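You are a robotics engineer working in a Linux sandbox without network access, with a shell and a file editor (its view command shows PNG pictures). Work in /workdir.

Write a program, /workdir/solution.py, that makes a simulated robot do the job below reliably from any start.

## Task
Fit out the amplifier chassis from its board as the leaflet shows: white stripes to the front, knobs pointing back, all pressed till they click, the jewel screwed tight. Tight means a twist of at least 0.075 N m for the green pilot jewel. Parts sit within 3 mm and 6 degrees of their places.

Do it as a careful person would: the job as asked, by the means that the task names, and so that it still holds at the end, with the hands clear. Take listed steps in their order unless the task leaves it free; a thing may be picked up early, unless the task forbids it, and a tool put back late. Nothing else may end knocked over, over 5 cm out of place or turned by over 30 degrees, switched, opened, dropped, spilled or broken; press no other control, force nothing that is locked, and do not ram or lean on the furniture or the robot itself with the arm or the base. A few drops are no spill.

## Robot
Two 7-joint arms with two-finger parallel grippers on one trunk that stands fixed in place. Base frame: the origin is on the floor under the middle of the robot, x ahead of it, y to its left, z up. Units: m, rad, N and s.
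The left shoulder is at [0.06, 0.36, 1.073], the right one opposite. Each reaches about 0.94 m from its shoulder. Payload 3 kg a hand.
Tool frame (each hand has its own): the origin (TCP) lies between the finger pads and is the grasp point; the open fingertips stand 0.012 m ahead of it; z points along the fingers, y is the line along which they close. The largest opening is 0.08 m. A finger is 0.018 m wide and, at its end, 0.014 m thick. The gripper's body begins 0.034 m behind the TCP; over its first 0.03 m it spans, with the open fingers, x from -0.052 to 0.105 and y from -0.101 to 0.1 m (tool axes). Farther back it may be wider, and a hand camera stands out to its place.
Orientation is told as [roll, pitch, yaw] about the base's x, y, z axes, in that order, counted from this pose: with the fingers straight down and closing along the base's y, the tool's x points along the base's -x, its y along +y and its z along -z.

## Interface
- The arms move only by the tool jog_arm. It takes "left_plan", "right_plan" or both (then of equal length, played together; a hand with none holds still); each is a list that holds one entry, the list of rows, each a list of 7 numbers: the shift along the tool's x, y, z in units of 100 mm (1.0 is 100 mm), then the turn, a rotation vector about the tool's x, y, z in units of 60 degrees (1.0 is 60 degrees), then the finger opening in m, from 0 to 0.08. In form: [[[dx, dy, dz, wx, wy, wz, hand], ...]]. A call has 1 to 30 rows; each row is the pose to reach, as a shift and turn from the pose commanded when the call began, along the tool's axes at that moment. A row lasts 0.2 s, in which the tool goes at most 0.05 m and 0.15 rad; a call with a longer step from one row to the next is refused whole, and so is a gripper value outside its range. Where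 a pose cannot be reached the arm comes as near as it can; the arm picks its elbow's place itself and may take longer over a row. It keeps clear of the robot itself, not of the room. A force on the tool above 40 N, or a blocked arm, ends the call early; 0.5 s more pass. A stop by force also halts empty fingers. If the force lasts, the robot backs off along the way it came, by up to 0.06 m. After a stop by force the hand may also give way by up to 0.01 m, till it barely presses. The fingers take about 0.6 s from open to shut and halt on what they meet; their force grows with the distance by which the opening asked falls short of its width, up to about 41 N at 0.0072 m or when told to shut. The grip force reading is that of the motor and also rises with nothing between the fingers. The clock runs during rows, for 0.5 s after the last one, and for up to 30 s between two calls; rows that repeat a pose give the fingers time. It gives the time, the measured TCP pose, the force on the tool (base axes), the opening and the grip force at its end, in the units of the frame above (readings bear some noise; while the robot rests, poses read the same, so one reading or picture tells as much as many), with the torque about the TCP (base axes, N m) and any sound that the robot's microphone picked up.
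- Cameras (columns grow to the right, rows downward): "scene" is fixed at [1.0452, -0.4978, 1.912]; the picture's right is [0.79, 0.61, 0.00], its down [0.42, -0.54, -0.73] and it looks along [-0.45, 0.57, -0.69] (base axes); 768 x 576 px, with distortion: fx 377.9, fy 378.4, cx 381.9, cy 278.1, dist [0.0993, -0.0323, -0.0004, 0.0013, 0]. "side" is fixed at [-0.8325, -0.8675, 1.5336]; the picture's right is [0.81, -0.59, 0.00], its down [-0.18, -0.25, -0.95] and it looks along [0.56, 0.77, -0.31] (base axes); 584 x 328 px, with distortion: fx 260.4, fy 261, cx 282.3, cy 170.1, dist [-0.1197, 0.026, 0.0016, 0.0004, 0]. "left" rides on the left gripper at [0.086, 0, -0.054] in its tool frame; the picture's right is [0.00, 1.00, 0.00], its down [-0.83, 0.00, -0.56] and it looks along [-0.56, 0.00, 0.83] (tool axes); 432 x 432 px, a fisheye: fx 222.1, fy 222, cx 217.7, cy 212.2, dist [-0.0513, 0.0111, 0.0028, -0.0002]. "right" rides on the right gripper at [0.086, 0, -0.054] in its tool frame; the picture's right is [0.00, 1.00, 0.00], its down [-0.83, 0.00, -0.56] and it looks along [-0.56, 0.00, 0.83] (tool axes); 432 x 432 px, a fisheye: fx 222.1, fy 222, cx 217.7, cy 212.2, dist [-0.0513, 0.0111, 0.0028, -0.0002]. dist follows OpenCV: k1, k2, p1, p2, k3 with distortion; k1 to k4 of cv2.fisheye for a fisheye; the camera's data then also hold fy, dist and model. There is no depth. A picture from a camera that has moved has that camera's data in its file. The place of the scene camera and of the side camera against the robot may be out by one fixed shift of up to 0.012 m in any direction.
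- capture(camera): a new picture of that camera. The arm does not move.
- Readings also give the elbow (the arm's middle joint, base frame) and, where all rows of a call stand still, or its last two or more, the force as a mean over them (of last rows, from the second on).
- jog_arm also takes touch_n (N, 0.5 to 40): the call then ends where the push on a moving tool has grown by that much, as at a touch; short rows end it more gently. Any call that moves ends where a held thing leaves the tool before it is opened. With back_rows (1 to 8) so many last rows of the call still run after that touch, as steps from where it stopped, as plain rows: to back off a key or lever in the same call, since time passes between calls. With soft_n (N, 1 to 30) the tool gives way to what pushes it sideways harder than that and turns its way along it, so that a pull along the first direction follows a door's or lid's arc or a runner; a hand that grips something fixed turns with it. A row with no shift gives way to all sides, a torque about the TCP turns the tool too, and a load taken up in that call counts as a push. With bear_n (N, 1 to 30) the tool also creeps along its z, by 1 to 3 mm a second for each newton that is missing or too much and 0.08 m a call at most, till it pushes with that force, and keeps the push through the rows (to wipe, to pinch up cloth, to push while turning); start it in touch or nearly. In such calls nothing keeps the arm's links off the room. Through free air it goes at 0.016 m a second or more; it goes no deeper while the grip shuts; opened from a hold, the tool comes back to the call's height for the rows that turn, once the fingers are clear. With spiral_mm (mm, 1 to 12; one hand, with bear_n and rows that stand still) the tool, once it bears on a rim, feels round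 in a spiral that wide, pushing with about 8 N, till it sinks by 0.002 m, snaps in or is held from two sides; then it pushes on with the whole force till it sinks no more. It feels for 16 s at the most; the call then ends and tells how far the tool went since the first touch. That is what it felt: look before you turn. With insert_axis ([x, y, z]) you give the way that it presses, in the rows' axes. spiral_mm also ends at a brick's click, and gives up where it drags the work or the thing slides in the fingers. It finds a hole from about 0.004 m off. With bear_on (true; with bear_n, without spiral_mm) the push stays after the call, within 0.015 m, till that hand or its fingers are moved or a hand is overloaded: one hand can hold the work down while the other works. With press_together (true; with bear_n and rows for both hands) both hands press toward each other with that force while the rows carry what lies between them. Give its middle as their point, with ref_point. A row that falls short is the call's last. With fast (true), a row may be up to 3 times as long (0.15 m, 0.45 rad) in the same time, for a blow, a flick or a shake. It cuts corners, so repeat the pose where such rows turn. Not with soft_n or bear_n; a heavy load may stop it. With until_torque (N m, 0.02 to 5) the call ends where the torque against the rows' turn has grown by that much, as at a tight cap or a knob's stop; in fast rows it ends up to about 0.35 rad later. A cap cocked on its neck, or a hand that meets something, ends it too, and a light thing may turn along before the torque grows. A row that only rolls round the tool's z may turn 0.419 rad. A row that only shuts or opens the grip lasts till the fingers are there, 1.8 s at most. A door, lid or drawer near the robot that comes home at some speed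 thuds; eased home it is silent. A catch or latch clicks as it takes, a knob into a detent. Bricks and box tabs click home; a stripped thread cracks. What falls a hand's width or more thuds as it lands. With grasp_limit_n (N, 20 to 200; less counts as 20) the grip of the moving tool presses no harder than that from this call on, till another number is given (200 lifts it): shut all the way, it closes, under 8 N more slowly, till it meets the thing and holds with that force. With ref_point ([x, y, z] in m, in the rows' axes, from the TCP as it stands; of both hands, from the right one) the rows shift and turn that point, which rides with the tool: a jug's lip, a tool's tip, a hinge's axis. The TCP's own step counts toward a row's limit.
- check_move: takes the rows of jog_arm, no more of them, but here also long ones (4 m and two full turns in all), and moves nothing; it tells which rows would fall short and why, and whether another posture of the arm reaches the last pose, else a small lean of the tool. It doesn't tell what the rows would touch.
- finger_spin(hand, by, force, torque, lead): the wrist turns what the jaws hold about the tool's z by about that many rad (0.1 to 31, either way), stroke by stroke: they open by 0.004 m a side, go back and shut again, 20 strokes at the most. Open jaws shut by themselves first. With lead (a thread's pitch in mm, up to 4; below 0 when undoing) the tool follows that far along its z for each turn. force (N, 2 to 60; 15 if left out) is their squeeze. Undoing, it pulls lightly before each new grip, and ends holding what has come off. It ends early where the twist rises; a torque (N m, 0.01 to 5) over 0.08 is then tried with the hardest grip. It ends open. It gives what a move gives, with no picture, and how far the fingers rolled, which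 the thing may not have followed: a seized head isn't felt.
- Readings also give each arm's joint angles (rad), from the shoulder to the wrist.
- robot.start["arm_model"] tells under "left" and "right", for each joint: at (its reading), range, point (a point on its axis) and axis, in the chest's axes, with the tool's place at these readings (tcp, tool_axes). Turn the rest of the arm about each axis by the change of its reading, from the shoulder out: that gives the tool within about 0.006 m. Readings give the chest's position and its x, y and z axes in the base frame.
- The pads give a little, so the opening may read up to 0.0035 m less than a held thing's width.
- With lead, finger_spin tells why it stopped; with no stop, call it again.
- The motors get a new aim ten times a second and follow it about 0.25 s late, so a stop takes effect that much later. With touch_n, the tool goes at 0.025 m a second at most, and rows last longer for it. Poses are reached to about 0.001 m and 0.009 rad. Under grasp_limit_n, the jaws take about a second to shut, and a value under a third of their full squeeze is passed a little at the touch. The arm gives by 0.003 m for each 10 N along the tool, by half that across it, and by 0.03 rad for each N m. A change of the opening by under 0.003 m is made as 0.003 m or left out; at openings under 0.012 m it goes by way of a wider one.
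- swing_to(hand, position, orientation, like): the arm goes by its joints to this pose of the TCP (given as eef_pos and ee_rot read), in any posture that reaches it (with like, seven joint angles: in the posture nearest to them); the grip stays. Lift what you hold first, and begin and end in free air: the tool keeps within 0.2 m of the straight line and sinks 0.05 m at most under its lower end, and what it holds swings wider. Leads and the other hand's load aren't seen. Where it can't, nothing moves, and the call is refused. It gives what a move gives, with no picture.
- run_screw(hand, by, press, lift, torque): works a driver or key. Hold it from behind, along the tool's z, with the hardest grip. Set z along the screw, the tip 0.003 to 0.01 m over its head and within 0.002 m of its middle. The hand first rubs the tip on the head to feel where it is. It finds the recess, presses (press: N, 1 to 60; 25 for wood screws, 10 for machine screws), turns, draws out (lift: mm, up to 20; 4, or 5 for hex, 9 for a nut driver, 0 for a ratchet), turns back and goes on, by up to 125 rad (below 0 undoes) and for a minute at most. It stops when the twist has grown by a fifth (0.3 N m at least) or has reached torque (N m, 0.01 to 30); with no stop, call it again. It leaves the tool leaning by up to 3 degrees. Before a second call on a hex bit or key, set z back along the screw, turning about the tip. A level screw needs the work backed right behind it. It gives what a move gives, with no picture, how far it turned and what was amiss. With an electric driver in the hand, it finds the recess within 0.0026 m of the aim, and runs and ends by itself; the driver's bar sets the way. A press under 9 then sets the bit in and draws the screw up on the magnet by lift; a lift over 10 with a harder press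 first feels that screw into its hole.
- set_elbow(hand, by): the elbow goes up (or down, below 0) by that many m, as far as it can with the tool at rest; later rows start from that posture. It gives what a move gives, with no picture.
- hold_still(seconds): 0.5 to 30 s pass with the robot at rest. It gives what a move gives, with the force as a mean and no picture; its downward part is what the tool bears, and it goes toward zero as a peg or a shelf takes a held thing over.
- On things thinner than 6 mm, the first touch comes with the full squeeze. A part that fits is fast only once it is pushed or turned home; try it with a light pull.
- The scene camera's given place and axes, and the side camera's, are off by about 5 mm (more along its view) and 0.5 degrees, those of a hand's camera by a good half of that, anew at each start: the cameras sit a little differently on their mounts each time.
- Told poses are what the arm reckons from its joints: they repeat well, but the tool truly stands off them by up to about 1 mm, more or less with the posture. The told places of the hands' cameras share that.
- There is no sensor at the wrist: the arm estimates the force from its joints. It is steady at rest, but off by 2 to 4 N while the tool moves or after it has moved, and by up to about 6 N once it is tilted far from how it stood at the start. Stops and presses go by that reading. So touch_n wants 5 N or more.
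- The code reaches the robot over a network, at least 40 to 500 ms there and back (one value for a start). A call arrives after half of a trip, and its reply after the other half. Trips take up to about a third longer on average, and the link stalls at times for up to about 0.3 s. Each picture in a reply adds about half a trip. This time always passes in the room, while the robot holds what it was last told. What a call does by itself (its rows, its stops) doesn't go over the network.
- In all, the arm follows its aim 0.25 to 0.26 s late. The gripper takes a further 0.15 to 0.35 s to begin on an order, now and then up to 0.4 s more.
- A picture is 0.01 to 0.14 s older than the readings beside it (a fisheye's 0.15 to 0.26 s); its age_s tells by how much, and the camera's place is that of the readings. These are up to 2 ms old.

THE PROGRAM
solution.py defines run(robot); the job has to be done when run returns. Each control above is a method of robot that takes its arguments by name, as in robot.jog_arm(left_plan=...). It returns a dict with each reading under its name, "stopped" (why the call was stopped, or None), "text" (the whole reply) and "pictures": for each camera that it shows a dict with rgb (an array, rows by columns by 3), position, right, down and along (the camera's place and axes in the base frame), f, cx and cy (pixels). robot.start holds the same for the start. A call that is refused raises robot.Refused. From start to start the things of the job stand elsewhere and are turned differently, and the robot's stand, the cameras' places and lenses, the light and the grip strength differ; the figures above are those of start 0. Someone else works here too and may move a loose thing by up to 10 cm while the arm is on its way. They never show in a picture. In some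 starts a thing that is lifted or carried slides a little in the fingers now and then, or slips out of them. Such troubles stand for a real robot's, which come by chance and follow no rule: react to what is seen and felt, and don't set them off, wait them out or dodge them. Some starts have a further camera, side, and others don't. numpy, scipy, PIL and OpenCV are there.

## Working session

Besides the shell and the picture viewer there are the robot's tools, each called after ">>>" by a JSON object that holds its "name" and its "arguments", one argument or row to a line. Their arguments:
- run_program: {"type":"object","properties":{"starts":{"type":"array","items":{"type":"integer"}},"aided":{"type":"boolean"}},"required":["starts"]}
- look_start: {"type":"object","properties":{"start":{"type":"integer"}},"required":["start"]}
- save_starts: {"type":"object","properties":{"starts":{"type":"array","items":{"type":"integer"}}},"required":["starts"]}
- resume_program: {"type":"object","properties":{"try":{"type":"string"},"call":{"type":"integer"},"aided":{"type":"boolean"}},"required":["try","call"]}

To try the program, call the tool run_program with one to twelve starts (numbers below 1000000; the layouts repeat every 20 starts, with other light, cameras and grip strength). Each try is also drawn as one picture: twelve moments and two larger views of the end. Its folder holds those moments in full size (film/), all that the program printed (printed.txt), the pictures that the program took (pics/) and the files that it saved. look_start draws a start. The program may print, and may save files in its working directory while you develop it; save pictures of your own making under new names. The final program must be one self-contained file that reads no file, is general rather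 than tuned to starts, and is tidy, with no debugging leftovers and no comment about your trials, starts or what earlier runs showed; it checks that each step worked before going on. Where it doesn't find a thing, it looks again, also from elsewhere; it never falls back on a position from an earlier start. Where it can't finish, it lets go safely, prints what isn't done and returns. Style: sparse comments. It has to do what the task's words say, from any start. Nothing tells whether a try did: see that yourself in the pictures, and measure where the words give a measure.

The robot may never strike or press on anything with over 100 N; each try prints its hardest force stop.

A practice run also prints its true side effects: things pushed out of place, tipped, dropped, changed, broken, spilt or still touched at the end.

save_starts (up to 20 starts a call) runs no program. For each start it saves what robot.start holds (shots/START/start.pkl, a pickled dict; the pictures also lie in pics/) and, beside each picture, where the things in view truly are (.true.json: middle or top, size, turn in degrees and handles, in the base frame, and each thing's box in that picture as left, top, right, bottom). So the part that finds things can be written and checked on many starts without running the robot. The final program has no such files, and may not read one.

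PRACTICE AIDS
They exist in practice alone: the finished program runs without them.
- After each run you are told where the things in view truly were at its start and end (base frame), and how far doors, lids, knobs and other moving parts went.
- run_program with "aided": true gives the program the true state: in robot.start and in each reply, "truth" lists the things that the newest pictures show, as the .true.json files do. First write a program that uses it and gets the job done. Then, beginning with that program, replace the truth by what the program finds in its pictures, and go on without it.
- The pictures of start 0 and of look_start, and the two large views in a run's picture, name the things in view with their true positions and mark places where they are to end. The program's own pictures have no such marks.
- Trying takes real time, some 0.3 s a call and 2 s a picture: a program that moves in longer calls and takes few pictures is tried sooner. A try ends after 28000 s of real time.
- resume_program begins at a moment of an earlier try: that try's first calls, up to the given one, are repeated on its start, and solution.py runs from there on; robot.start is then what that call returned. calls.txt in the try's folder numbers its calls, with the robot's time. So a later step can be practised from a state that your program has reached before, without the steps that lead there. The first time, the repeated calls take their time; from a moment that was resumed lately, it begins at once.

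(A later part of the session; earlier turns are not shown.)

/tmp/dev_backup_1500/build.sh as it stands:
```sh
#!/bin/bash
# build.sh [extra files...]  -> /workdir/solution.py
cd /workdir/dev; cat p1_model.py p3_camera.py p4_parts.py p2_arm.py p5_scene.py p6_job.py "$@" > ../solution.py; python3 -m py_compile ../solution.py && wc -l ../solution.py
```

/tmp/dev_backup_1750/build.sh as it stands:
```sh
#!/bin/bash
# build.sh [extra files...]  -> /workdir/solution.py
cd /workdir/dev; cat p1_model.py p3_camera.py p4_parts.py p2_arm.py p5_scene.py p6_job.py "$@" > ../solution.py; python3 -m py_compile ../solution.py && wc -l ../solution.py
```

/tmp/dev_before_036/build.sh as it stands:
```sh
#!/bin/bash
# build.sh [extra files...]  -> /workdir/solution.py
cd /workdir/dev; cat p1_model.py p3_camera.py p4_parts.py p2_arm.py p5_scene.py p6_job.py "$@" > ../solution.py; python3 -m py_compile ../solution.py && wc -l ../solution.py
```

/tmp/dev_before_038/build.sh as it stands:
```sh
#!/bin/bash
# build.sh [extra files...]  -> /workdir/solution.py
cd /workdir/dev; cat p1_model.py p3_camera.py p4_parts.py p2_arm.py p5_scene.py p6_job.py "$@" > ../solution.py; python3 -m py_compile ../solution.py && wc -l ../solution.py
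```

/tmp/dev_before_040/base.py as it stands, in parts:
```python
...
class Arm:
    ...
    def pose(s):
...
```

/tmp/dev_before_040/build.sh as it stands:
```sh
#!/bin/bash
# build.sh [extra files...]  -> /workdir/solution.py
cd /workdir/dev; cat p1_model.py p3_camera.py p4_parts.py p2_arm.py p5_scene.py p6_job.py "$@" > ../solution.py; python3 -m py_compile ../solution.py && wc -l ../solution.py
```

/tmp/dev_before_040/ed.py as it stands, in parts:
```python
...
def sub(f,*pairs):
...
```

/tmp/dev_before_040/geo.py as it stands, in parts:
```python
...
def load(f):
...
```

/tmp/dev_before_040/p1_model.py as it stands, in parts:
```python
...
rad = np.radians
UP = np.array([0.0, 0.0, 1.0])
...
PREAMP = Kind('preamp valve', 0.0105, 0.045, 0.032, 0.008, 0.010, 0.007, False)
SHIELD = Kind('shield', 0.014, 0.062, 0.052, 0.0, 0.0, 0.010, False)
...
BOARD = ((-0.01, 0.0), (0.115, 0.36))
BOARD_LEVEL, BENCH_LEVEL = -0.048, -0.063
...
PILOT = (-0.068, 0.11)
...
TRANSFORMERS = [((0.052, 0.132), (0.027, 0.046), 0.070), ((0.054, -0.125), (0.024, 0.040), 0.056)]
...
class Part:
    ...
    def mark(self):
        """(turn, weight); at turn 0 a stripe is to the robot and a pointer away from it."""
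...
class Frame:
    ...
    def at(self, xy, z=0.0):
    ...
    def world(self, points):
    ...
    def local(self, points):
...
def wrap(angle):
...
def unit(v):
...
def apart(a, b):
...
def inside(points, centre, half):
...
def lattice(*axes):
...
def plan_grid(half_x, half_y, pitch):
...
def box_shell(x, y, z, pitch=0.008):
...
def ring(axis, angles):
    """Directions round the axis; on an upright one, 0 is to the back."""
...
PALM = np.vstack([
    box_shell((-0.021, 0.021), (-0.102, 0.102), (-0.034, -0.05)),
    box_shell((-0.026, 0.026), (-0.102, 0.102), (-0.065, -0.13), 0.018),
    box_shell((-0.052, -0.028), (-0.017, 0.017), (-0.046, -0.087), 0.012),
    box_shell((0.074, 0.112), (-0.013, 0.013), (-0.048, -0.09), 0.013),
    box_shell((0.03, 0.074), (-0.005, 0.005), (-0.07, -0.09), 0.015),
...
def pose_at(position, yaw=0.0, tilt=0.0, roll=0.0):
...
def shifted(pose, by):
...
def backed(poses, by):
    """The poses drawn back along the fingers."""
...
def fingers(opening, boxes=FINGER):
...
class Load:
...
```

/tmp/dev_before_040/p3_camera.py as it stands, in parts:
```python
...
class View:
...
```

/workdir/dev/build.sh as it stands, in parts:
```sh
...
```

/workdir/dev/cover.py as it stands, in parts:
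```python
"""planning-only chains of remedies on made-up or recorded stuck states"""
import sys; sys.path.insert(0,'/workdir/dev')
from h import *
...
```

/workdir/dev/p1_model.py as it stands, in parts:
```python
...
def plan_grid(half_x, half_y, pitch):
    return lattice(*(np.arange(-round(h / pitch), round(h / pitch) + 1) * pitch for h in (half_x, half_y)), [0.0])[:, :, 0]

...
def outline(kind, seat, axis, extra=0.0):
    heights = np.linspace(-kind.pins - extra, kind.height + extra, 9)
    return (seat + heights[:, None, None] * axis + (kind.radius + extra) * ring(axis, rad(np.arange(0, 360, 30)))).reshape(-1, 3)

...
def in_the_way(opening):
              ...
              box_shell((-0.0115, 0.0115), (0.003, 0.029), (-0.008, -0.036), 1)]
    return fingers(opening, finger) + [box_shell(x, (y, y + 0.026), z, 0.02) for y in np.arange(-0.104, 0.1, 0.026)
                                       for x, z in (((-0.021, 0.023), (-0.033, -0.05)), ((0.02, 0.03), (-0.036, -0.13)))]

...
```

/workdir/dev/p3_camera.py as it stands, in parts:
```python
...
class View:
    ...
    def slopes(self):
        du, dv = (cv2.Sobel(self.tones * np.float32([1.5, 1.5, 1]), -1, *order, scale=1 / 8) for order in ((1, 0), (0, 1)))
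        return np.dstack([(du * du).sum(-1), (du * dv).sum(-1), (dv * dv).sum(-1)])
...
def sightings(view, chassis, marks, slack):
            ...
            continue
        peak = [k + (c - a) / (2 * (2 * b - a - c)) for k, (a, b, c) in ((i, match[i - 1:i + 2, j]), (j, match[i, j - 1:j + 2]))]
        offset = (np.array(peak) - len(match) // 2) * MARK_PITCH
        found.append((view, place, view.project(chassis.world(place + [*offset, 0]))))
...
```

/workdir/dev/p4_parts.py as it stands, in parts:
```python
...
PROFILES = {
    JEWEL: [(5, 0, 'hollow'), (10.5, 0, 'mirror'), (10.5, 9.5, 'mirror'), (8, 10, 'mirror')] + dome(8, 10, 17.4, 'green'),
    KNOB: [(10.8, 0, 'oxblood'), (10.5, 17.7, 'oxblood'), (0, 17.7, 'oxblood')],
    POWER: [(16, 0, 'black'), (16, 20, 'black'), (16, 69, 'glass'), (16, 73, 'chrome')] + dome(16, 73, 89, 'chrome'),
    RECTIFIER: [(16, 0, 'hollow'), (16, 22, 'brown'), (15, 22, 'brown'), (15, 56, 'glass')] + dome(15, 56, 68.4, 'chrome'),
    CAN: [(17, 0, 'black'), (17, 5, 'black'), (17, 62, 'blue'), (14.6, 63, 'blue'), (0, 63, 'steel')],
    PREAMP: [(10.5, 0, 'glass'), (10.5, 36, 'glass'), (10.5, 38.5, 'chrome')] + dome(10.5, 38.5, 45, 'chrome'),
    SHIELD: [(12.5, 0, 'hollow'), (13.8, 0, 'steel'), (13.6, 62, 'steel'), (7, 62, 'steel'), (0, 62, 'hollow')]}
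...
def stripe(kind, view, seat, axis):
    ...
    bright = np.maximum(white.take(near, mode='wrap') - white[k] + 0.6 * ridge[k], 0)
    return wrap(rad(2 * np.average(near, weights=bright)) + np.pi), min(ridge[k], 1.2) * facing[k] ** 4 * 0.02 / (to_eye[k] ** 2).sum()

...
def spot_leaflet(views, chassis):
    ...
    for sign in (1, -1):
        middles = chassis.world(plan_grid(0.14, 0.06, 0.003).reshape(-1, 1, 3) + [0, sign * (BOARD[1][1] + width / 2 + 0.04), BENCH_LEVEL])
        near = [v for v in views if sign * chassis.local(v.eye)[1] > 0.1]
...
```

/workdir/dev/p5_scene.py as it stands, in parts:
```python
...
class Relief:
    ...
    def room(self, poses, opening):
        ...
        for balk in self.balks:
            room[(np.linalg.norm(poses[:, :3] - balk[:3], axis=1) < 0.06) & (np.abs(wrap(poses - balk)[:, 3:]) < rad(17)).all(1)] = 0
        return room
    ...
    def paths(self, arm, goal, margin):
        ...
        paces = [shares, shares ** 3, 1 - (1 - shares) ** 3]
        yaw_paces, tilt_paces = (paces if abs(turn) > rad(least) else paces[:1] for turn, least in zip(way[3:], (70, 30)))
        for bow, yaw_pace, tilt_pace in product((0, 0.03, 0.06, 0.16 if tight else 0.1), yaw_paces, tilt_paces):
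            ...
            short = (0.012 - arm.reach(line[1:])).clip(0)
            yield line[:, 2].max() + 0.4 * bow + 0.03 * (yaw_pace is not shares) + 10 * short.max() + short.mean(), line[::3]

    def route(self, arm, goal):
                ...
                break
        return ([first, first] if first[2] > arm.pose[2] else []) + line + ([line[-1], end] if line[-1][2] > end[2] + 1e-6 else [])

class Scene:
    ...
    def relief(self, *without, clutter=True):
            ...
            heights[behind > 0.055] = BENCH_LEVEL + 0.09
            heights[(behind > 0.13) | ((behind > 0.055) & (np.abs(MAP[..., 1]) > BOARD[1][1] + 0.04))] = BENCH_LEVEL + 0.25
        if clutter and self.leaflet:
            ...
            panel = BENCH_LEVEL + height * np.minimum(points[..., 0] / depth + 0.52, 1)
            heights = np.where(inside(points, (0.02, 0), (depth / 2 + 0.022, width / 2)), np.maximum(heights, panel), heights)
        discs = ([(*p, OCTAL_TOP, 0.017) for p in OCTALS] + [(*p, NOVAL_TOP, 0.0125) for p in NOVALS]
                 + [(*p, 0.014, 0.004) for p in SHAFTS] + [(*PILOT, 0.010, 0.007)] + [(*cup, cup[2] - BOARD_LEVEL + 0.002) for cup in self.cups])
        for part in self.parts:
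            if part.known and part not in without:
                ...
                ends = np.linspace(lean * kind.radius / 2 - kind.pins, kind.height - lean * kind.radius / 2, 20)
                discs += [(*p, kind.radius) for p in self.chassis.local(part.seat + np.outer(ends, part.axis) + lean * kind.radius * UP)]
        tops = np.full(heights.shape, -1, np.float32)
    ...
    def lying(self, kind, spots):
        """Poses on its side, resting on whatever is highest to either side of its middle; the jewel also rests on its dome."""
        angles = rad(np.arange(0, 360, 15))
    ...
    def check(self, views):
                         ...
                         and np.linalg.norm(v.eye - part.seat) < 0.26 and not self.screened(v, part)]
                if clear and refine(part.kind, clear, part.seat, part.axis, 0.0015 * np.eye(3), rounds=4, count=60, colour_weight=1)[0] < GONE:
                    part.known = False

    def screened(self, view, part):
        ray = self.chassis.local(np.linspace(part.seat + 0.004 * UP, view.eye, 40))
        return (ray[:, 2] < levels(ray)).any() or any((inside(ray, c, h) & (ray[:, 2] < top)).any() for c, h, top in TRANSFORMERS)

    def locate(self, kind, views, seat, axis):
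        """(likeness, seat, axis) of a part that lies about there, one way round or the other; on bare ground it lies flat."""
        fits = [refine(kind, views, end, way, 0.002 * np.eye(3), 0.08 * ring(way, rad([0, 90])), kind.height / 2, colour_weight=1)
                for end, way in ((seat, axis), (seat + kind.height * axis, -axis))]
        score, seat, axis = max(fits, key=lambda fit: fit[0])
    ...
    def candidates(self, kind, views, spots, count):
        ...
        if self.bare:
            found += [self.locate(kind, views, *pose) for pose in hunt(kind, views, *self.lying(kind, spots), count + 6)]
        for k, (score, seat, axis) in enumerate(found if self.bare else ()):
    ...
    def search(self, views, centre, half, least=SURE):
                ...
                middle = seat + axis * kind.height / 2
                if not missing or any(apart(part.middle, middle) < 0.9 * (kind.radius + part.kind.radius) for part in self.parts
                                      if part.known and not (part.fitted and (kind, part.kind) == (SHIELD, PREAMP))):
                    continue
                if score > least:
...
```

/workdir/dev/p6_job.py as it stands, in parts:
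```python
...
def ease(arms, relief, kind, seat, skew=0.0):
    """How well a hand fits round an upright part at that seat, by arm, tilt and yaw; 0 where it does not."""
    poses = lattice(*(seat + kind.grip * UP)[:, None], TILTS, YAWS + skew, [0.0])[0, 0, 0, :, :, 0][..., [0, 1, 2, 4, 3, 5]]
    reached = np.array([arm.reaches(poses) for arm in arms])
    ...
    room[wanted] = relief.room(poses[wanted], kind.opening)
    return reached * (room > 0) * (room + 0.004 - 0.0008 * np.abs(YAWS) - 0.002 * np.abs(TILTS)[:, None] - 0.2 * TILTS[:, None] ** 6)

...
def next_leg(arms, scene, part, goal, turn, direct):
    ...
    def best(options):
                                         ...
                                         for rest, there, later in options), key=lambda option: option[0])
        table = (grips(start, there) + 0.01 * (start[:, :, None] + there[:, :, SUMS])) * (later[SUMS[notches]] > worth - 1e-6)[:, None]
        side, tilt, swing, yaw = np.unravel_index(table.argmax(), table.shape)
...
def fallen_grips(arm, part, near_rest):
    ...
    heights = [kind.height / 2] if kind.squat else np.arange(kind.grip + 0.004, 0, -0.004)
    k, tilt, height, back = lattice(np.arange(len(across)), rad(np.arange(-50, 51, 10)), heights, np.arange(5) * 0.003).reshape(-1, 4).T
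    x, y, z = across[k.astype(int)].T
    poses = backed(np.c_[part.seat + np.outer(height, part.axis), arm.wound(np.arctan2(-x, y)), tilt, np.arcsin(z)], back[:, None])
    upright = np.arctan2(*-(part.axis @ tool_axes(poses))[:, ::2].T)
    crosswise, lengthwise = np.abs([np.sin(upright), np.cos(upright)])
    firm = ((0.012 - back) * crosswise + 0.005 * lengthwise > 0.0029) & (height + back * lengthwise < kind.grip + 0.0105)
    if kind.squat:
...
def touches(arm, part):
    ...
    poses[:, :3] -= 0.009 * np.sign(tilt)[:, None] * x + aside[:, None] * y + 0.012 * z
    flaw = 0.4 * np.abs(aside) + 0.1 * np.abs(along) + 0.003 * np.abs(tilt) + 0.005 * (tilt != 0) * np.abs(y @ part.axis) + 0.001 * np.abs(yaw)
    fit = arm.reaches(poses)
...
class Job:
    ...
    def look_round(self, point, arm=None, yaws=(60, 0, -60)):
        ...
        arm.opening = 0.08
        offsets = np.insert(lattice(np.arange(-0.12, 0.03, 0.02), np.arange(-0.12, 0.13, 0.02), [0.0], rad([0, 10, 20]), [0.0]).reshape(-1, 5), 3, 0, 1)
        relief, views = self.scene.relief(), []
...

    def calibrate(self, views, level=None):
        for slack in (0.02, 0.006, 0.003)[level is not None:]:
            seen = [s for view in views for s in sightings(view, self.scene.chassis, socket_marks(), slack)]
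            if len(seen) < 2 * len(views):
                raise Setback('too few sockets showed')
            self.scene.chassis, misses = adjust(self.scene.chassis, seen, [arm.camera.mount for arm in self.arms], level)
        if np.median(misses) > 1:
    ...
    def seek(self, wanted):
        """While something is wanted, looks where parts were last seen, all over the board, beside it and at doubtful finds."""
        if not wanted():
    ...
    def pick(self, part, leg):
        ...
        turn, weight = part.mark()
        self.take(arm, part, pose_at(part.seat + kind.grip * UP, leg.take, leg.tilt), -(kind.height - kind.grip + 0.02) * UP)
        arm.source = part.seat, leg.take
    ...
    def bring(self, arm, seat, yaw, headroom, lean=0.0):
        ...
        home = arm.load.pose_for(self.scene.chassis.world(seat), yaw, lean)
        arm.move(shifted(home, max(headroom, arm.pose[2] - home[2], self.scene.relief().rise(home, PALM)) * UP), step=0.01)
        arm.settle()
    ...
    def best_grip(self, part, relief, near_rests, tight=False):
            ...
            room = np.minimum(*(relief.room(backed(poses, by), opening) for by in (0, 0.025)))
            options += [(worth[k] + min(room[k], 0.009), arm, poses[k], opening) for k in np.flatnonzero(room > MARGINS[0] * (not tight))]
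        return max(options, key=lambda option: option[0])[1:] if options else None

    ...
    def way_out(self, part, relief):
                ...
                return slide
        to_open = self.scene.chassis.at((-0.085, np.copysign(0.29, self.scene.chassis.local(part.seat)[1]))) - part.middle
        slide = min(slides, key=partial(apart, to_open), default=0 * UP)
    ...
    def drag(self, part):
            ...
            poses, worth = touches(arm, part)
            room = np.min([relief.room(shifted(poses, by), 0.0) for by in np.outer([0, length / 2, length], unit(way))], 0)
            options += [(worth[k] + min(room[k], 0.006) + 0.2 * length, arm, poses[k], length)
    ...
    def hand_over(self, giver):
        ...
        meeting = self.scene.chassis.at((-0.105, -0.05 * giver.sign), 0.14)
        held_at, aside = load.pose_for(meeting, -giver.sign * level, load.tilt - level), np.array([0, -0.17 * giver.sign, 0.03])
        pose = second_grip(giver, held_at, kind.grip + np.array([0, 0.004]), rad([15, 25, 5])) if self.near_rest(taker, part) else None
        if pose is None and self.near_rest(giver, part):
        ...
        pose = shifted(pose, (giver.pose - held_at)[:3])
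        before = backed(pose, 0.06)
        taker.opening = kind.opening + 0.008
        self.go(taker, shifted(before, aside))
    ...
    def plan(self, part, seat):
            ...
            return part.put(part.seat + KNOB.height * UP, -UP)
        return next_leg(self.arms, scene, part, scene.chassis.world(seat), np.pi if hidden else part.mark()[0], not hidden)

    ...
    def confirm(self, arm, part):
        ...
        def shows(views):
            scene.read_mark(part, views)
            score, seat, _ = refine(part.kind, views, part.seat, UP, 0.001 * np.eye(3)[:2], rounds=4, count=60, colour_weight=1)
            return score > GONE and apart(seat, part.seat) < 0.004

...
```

```bash
cd /workdir/dev; export OMP_NUM_THREADS=1 OPENBLAS_NUM_THREADS=1; cp /tmp/mock/log.txt /tmp/mock_before.txt; python3 cover.py fallen 0,1,3,5,6,7,10 4 v | sed 's/ [0-9]*s$//' > /tmp/cov_before.txt; cp -r /workdir/dev /tmp/dev_before_wrap
cat > /tmp/e42.py <<'E'
import sys; sys.path.insert(0,'/workdir/dev')
from ed import *
sub('p1_model.py',
("    return lattice(*(np.arange(-round(h / pitch), round(h / pitch) + 1) * pitch for h in (half_x, half_y)), [0.0])[:, :, 0]",
 "    xs, ys = (np.arange(-round(half / pitch), round(half / pitch) + 1) * pitch for half in (half_x, half_y))\n    return lattice(xs, ys, [0.0])[:, :, 0]"),
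("    return (seat + heights[:, None, None] * axis + (kind.radius + extra) * ring(axis, rad(np.arange(0, 360, 30)))).reshape(-1, 3)",
 "    hoop = (kind.radius + extra) * ring(axis, rad(np.arange(0, 360, 30)))\n    return (seat + heights[:, None, None] * axis + hoop).reshape(-1, 3)"),
("""    return fingers(opening, finger) + [box_shell(x, (y, y + 0.026), z, 0.02) for y in np.arange(-0.104, 0.1, 0.026)
                                       for x, z in (((-0.021, 0.023), (-0.033, -0.05)), ((0.02, 0.03), (-0.036, -0.13)))]""",
"""    body = [box_shell(x, (y, y + 0.026), z, 0.02) for y in np.arange(-0.104, 0.1, 0.026)
            for x, z in (((-0.021, 0.023), (-0.033, -0.05)), ((0.02, 0.03), (-0.036, -0.13)))]
    return fingers(opening, finger) + body"""))
sub('p3_camera.py',
("        du, dv = (cv2.Sobel(self.tones * np.float32([1.5, 1.5, 1]), -1, *order, scale=1 / 8) for order in ((1, 0), (0, 1)))",
 "        weighted = self.tones * np.float32([1.5, 1.5, 1])\n        du, dv = (cv2.Sobel(weighted, -1, *order, scale=1 / 8) for order in ((1, 0), (0, 1)))"),
("        peak = [k + (c - a) / (2 * (2 * b - a - c)) for k, (a, b, c) in ((i, match[i - 1:i + 2, j]), (j, match[i, j - 1:j + 2]))]",
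 "        peak = [k + (c - a) / (2 * (2 * b - a - c))\n                for k, (a, b, c) in ((i, match[i - 1:i + 2, j]), (j, match[i, j - 1:j + 2]))]"))
sub('p4_parts.py',
("""(8, 10, 'mirror')] + dome(8, 10, 17.4, 'green'),""","""(8, 10, 'mirror'),\n            *dome(8, 10, 17.4, 'green')],"""),
("""(15, 56, 'glass')] + dome(15, 56, 68.4, 'chrome'),""","""(15, 56, 'glass'),\n                *dome(15, 56, 68.4, 'chrome')],"""),
("""(16, 73, 'chrome')] + dome(16, 73, 89, 'chrome'),""","""(16, 73, 'chrome'), *dome(16, 73, 89, 'chrome')],"""),
("""(10.5, 38.5, 'chrome')] + dome(10.5, 38.5, 45, 'chrome'),""","""(10.5, 38.5, 'chrome'), *dome(10.5, 38.5, 45, 'chrome')],"""),
("    return wrap(rad(2 * np.average(near, weights=bright)) + np.pi), min(ridge[k], 1.2) * facing[k] ** 4 * 0.02 / (to_eye[k] ** 2).sum()",
 "    weight = min(ridge[k], 1.2) * facing[k] ** 4 * 0.02 / (to_eye[k] ** 2).sum()\n    return wrap(rad(2 * np.average(near, weights=bright)) + np.pi), weight"),
("        middles = chassis.world(plan_grid(0.14, 0.06, 0.003).reshape(-1, 1, 3) + [0, sign * (BOARD[1][1] + width / 2 + 0.04), BENCH_LEVEL])",
 "        beside = [0, sign * (BOARD[1][1] + width / 2 + 0.04), BENCH_LEVEL]\n        middles = chassis.world(plan_grid(0.14, 0.06, 0.003).reshape(-1, 1, 3) + beside)"))
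sub('p5_scene.py',
("            room[(np.linalg.norm(poses[:, :3] - balk[:3], axis=1) < 0.06) & (np.abs(wrap(poses - balk)[:, 3:]) < rad(17)).all(1)] = 0",
 "            near = np.linalg.norm(poses[:, :3] - balk[:3], axis=1) < 0.06\n            room[near & (np.abs(wrap(poses - balk)[:, 3:]) < rad(17)).all(1)] = 0"),
("        yaw_paces, tilt_paces = (paces if abs(turn) > rad(least) else paces[:1] for turn, least in zip(way[3:], (70, 30)))",
 "        yaw_paces = paces if abs(way[3]) > rad(70) else paces[:1]\n        tilt_paces = paces if abs(way[4]) > rad(30) else paces[:1]"),
("            yield line[:, 2].max() + 0.4 * bow + 0.03 * (yaw_pace is not shares) + 10 * short.max() + short.mean(), line[::3]",
 "            cost = line[:, 2].max() + 0.4 * bow + 0.03 * (yaw_pace is not shares) + 10 * short.max() + short.mean()\n            yield cost, line[::3]"),
("        return ([first, first] if first[2] > arm.pose[2] else []) + line + ([line[-1], end] if line[-1][2] > end[2] + 1e-6 else [])",
 "        up = [first, first] if first[2] > arm.pose[2] else []\n        down = [line[-1], end] if line[-1][2] > end[2] + 1e-6 else []\n        return up + line + down"),
("            heights[(behind > 0.13) | ((behind > 0.055) & (np.abs(MAP[..., 1]) > BOARD[1][1] + 0.04))] = BENCH_LEVEL + 0.25",
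 "            heights[behind > np.where(np.abs(MAP[..., 1]) > BOARD[1][1] + 0.04, 0.055, 0.13)] = BENCH_LEVEL + 0.25"),
("            heights = np.where(inside(points, (0.02, 0), (depth / 2 + 0.022, width / 2)), np.maximum(heights, panel), heights)",
 "            under = inside(points, (0.02, 0), (depth / 2 + 0.022, width / 2))\n            heights[under] = np.maximum(heights, panel)[under]"),
("""[(*PILOT, 0.010, 0.007)] + [(*cup, cup[2] - BOARD_LEVEL + 0.002) for cup in self.cups])""",
 """[(*PILOT, 0.010, 0.007)]\n                 + [(*cup, cup[2] - BOARD_LEVEL + 0.002) for cup in self.cups])"""),
("                discs += [(*p, kind.radius) for p in self.chassis.local(part.seat + np.outer(ends, part.axis) + lean * kind.radius * UP)]",
 "                ridge = self.chassis.local(part.seat + np.outer(ends, part.axis) + lean * kind.radius * UP)\n                discs += [(*p, kind.radius) for p in ridge]"),
('''"""Poses on its side, resting on whatever is highest to either side of its middle; the jewel also rests on its dome."""''',
 '''"""Poses on its side, on whatever is highest to either side of its middle; the jewel also on its dome."""'''),
("                if clear and refine(part.kind, clear, part.seat, part.axis, 0.0015 * np.eye(3), rounds=4, count=60, colour_weight=1)[0] < GONE:\n                    part.known = False",
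 "                if clear:\n                    score, _, _ = refine(part.kind, clear, part.seat, part.axis, 0.0015 * np.eye(3),\n                                         rounds=4, count=60, colour_weight=1)\n                    part.known = score >= GONE"),
("        return (ray[:, 2] < levels(ray)).any() or any((inside(ray, c, h) & (ray[:, 2] < top)).any() for c, h, top in TRANSFORMERS)",
 "        blocked = any((inside(ray, centre, half) & (ray[:, 2] < top)).any() for centre, half, top in TRANSFORMERS)\n        return blocked or (ray[:, 2] < levels(ray)).any()"),
('''"""(likeness, seat, axis) of a part that lies about there, one way round or the other; on bare ground it lies flat."""''',
 '''"""(likeness, seat, axis) of a part that lies about there, either way round; on bare ground it lies flat."""'''),
("""        fits = [refine(kind, views, end, way, 0.002 * np.eye(3), 0.08 * ring(way, rad([0, 90])), kind.height / 2, colour_weight=1)
                for end""","""        fits = [refine(kind, views, end, way, 0.002 * np.eye(3), 0.08 * ring(way, rad([0, 90])), kind.height / 2,
                       colour_weight=1) for end"""),
("            found += [self.locate(kind, views, *pose) for pose in hunt(kind, views, *self.lying(kind, spots), count + 6)]",
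 "            fallen = hunt(kind, views, *self.lying(kind, spots), count + 6)\n            found += [self.locate(kind, views, *pose) for pose in fallen]"),
("""                if not missing or any(apart(part.middle, middle) < 0.9 * (kind.radius + part.kind.radius) for part in self.parts
                                      if part.known and not (part.fitted and (kind, part.kind) == (SHIELD, PREAMP))):
""","""                taken = any(apart(part.middle, middle) < 0.9 * (kind.radius + part.kind.radius) for part in self.parts
                            if part.known and not (part.fitted and (kind, part.kind) == (SHIELD, PREAMP)))
                if taken or not missing:
"""))
sub('p6_job.py',
("    poses = lattice(*(seat + kind.grip * UP)[:, None], TILTS, YAWS + skew, [0.0])[0, 0, 0, :, :, 0][..., [0, 1, 2, 4, 3, 5]]",
 "    poses = np.array([[pose_at(seat + kind.grip * UP, yaw + skew, tilt) for yaw in YAWS] for tilt in TILTS])"),
("    return reached * (room > 0) * (room + 0.004 - 0.0008 * np.abs(YAWS) - 0.002 * np.abs(TILTS)[:, None] - 0.2 * TILTS[:, None] ** 6)",
 "    worth = room + 0.004 - 0.0008 * np.abs(YAWS) - 0.002 * np.abs(TILTS)[:, None] - 0.2 * TILTS[:, None] ** 6\n    return reached * (room > 0) * worth"),
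("        table = (grips(start, there) + 0.01 * (start[:, :, None] + there[:, :, SUMS])) * (later[SUMS[notches]] > worth - 1e-6)[:, None]",
 "        table = grips(start, there) + 0.01 * (start[:, :, None] + there[:, :, SUMS])\n        table *= (later[SUMS[notches]] > worth - 1e-6)[:, None]"),
("    k, tilt, height, back = lattice(np.arange(len(across)), rad(np.arange(-50, 51, 10)), heights, np.arange(5) * 0.003).reshape(-1, 4).T",
 "    tilts, backs = rad(np.arange(-50, 51, 10)), np.arange(5) * 0.003\n    k, tilt, height, back = lattice(np.arange(len(across)), tilts, heights, backs).reshape(-1, 4).T"),
("    poses = backed(np.c_[part.seat + np.outer(height, part.axis), arm.wound(np.arctan2(-x, y)), tilt, np.arcsin(z)], back[:, None])",
 "    on_axis = np.c_[part.seat + np.outer(height, part.axis), arm.wound(np.arctan2(-x, y)), tilt, np.arcsin(z)]\n    poses = backed(on_axis, back[:, None])"),
("    firm = ((0.012 - back) * crosswise + 0.005 * lengthwise > 0.0029) & (height + back * lengthwise < kind.grip + 0.0105)",
 "    bite = (0.012 - back) * crosswise + 0.005 * lengthwise\n    firm = (bite > 0.0029) & (height + back * lengthwise < kind.grip + 0.0105)"),
("    flaw = 0.4 * np.abs(aside) + 0.1 * np.abs(along) + 0.003 * np.abs(tilt) + 0.005 * (tilt != 0) * np.abs(y @ part.axis) + 0.001 * np.abs(yaw)",
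 "    flaw = (0.4 * np.abs(aside) + 0.1 * np.abs(along) + 0.003 * np.abs(tilt)\n            + 0.005 * (tilt != 0) * np.abs(y @ part.axis) + 0.001 * np.abs(yaw))"),
("        offsets = np.insert(lattice(np.arange(-0.12, 0.03, 0.02), np.arange(-0.12, 0.13, 0.02), [0.0], rad([0, 10, 20]), [0.0]).reshape(-1, 5), 3, 0, 1)",
 "        xs, ys = np.arange(-0.12, 0.03, 0.02), np.arange(-0.12, 0.13, 0.02)\n        offsets = lattice(xs, ys, [0.0], [0.0], rad([0, 10, 20]), [0.0]).reshape(-1, 6)"),
("            self.scene.chassis, misses = adjust(self.scene.chassis, seen, [arm.camera.mount for arm in self.arms], level)",
 "            self.scene.chassis, misses = adjust(self.scene.chassis, seen, mounts, level)"),
("    def calibrate(self, views, level=None):\n","    def calibrate(self, views, level=None):\n        mounts = [arm.camera.mount for arm in self.arms]\n"),
('''"""While something is wanted, looks where parts were last seen, all over the board, beside it and at doubtful finds."""''',
 '''"""Looks for what is wanted: where parts were last seen, all over the board, beside it, at doubtful finds."""'''),
("        self.take(arm, part, pose_at(part.seat + kind.grip * UP, leg.take, leg.tilt), -(kind.height - kind.grip + 0.02) * UP)",
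 "        grip = pose_at(part.seat + kind.grip * UP, leg.take, leg.tilt)\n        self.take(arm, part, grip, -(kind.height - kind.grip + 0.02) * UP)"),
("        arm.move(shifted(home, max(headroom, arm.pose[2] - home[2], self.scene.relief().rise(home, PALM)) * UP), step=0.01)",
 "        above = max(headroom, arm.pose[2] - home[2], self.scene.relief().rise(home, PALM))\n        arm.move(shifted(home, above * UP), step=0.01)"),
("            options += [(worth[k] + min(room[k], 0.009), arm, poses[k], opening) for k in np.flatnonzero(room > MARGINS[0] * (not tight))]",
 "            options += [(worth[k] + min(room[k], 0.009), arm, poses[k], opening)\n                        for k in np.flatnonzero(room > MARGINS[0] * (not tight))]"),
("        to_open = self.scene.chassis.at((-0.085, np.copysign(0.29, self.scene.chassis.local(part.seat)[1]))) - part.middle",
 "        side = np.sign(self.scene.chassis.local(part.seat)[1])\n        to_open = self.scene.chassis.at((-0.085, 0.29 * side)) - part.middle"),
("            room = np.min([relief.room(shifted(poses, by), 0.0) for by in np.outer([0, length / 2, length], unit(way))], 0)",
 "            stages = np.outer([0, length / 2, length], unit(way))\n            room = np.min([relief.room(shifted(poses, by), 0.0) for by in stages], 0)"),
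("        held_at, aside = load.pose_for(meeting, -giver.sign * level, load.tilt - level), np.array([0, -0.17 * giver.sign, 0.03])\n        pose = second_grip(giver, held_at, kind.grip + np.array([0, 0.004]), rad([15, 25, 5])) if self.near_rest(taker, part) else None",
 "        held_at, pose = load.pose_for(meeting, -giver.sign * level, load.tilt - level), None\n        if self.near_rest(taker, part):\n            pose = second_grip(giver, held_at, kind.grip + np.array([0, 0.004]), rad([15, 25, 5]))"),
("        before = backed(pose, 0.06)\n","        before, aside = backed(pose, 0.06), np.array([0, -0.17 * giver.sign, 0.03])\n"),
("        return next_leg(self.arms, scene, part, scene.chassis.world(seat), np.pi if hidden else part.mark()[0], not hidden)",
 "        turn = np.pi if hidden else part.mark()[0]\n        return next_leg(self.arms, scene, part, scene.chassis.world(seat), turn, not hidden)"),
("            score, seat, _ = refine(part.kind, views, part.seat, UP, 0.001 * np.eye(3)[:2], rounds=4, count=60, colour_weight=1)",
 "            score, seat, _ = refine(part.kind, views, part.seat, UP, 0.001 * np.eye(3)[:2],\n                                    rounds=4, count=60, colour_weight=1)"))
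E
python3 /tmp/e42.py && awk 'length>120 {print FILENAME":"FNR": "$0}' p[1-6]*.py; ./build.sh spy.py; python3 mock.py 2>&1 | tail -3; diff <(sed 's/([0-9]*s)//' /tmp/mock_before.txt) <(sed 's/([0-9]*s)//' /tmp/mock/log.txt) | head; python3 cover.py fallen 0,1,3,5,6,7,10 4 v | sed 's/ [0-9]*s$//' > /tmp/cov_after.txt; diff /tmp/cov_before.txt /tmp/cov_after.txt; tail -1 /tmp/cov_after.txt; python3 /tmp/t6.py
```

```text
1896 ../solution.py
27 of 28
18 [] True (array([ 678.56, -173.68,  905.3 ]), array([ 0.39, -0.42, -0.82])) 1.2548048496246338
21 [] True (array([ 678.25, -174.92,  903.99]), array([ 0.2 , -0.54, -0.82])) 1.2494332790374756
(True, 'L_LSF')
```

```bash
cd /workdir/dev; ./build.sh; cp ../solution.py /tmp/solution_clean_040.py; grep -n -E "open\(|pickle|truth|debug" ../solution.py
```

```text
1784 ../solution.py
```

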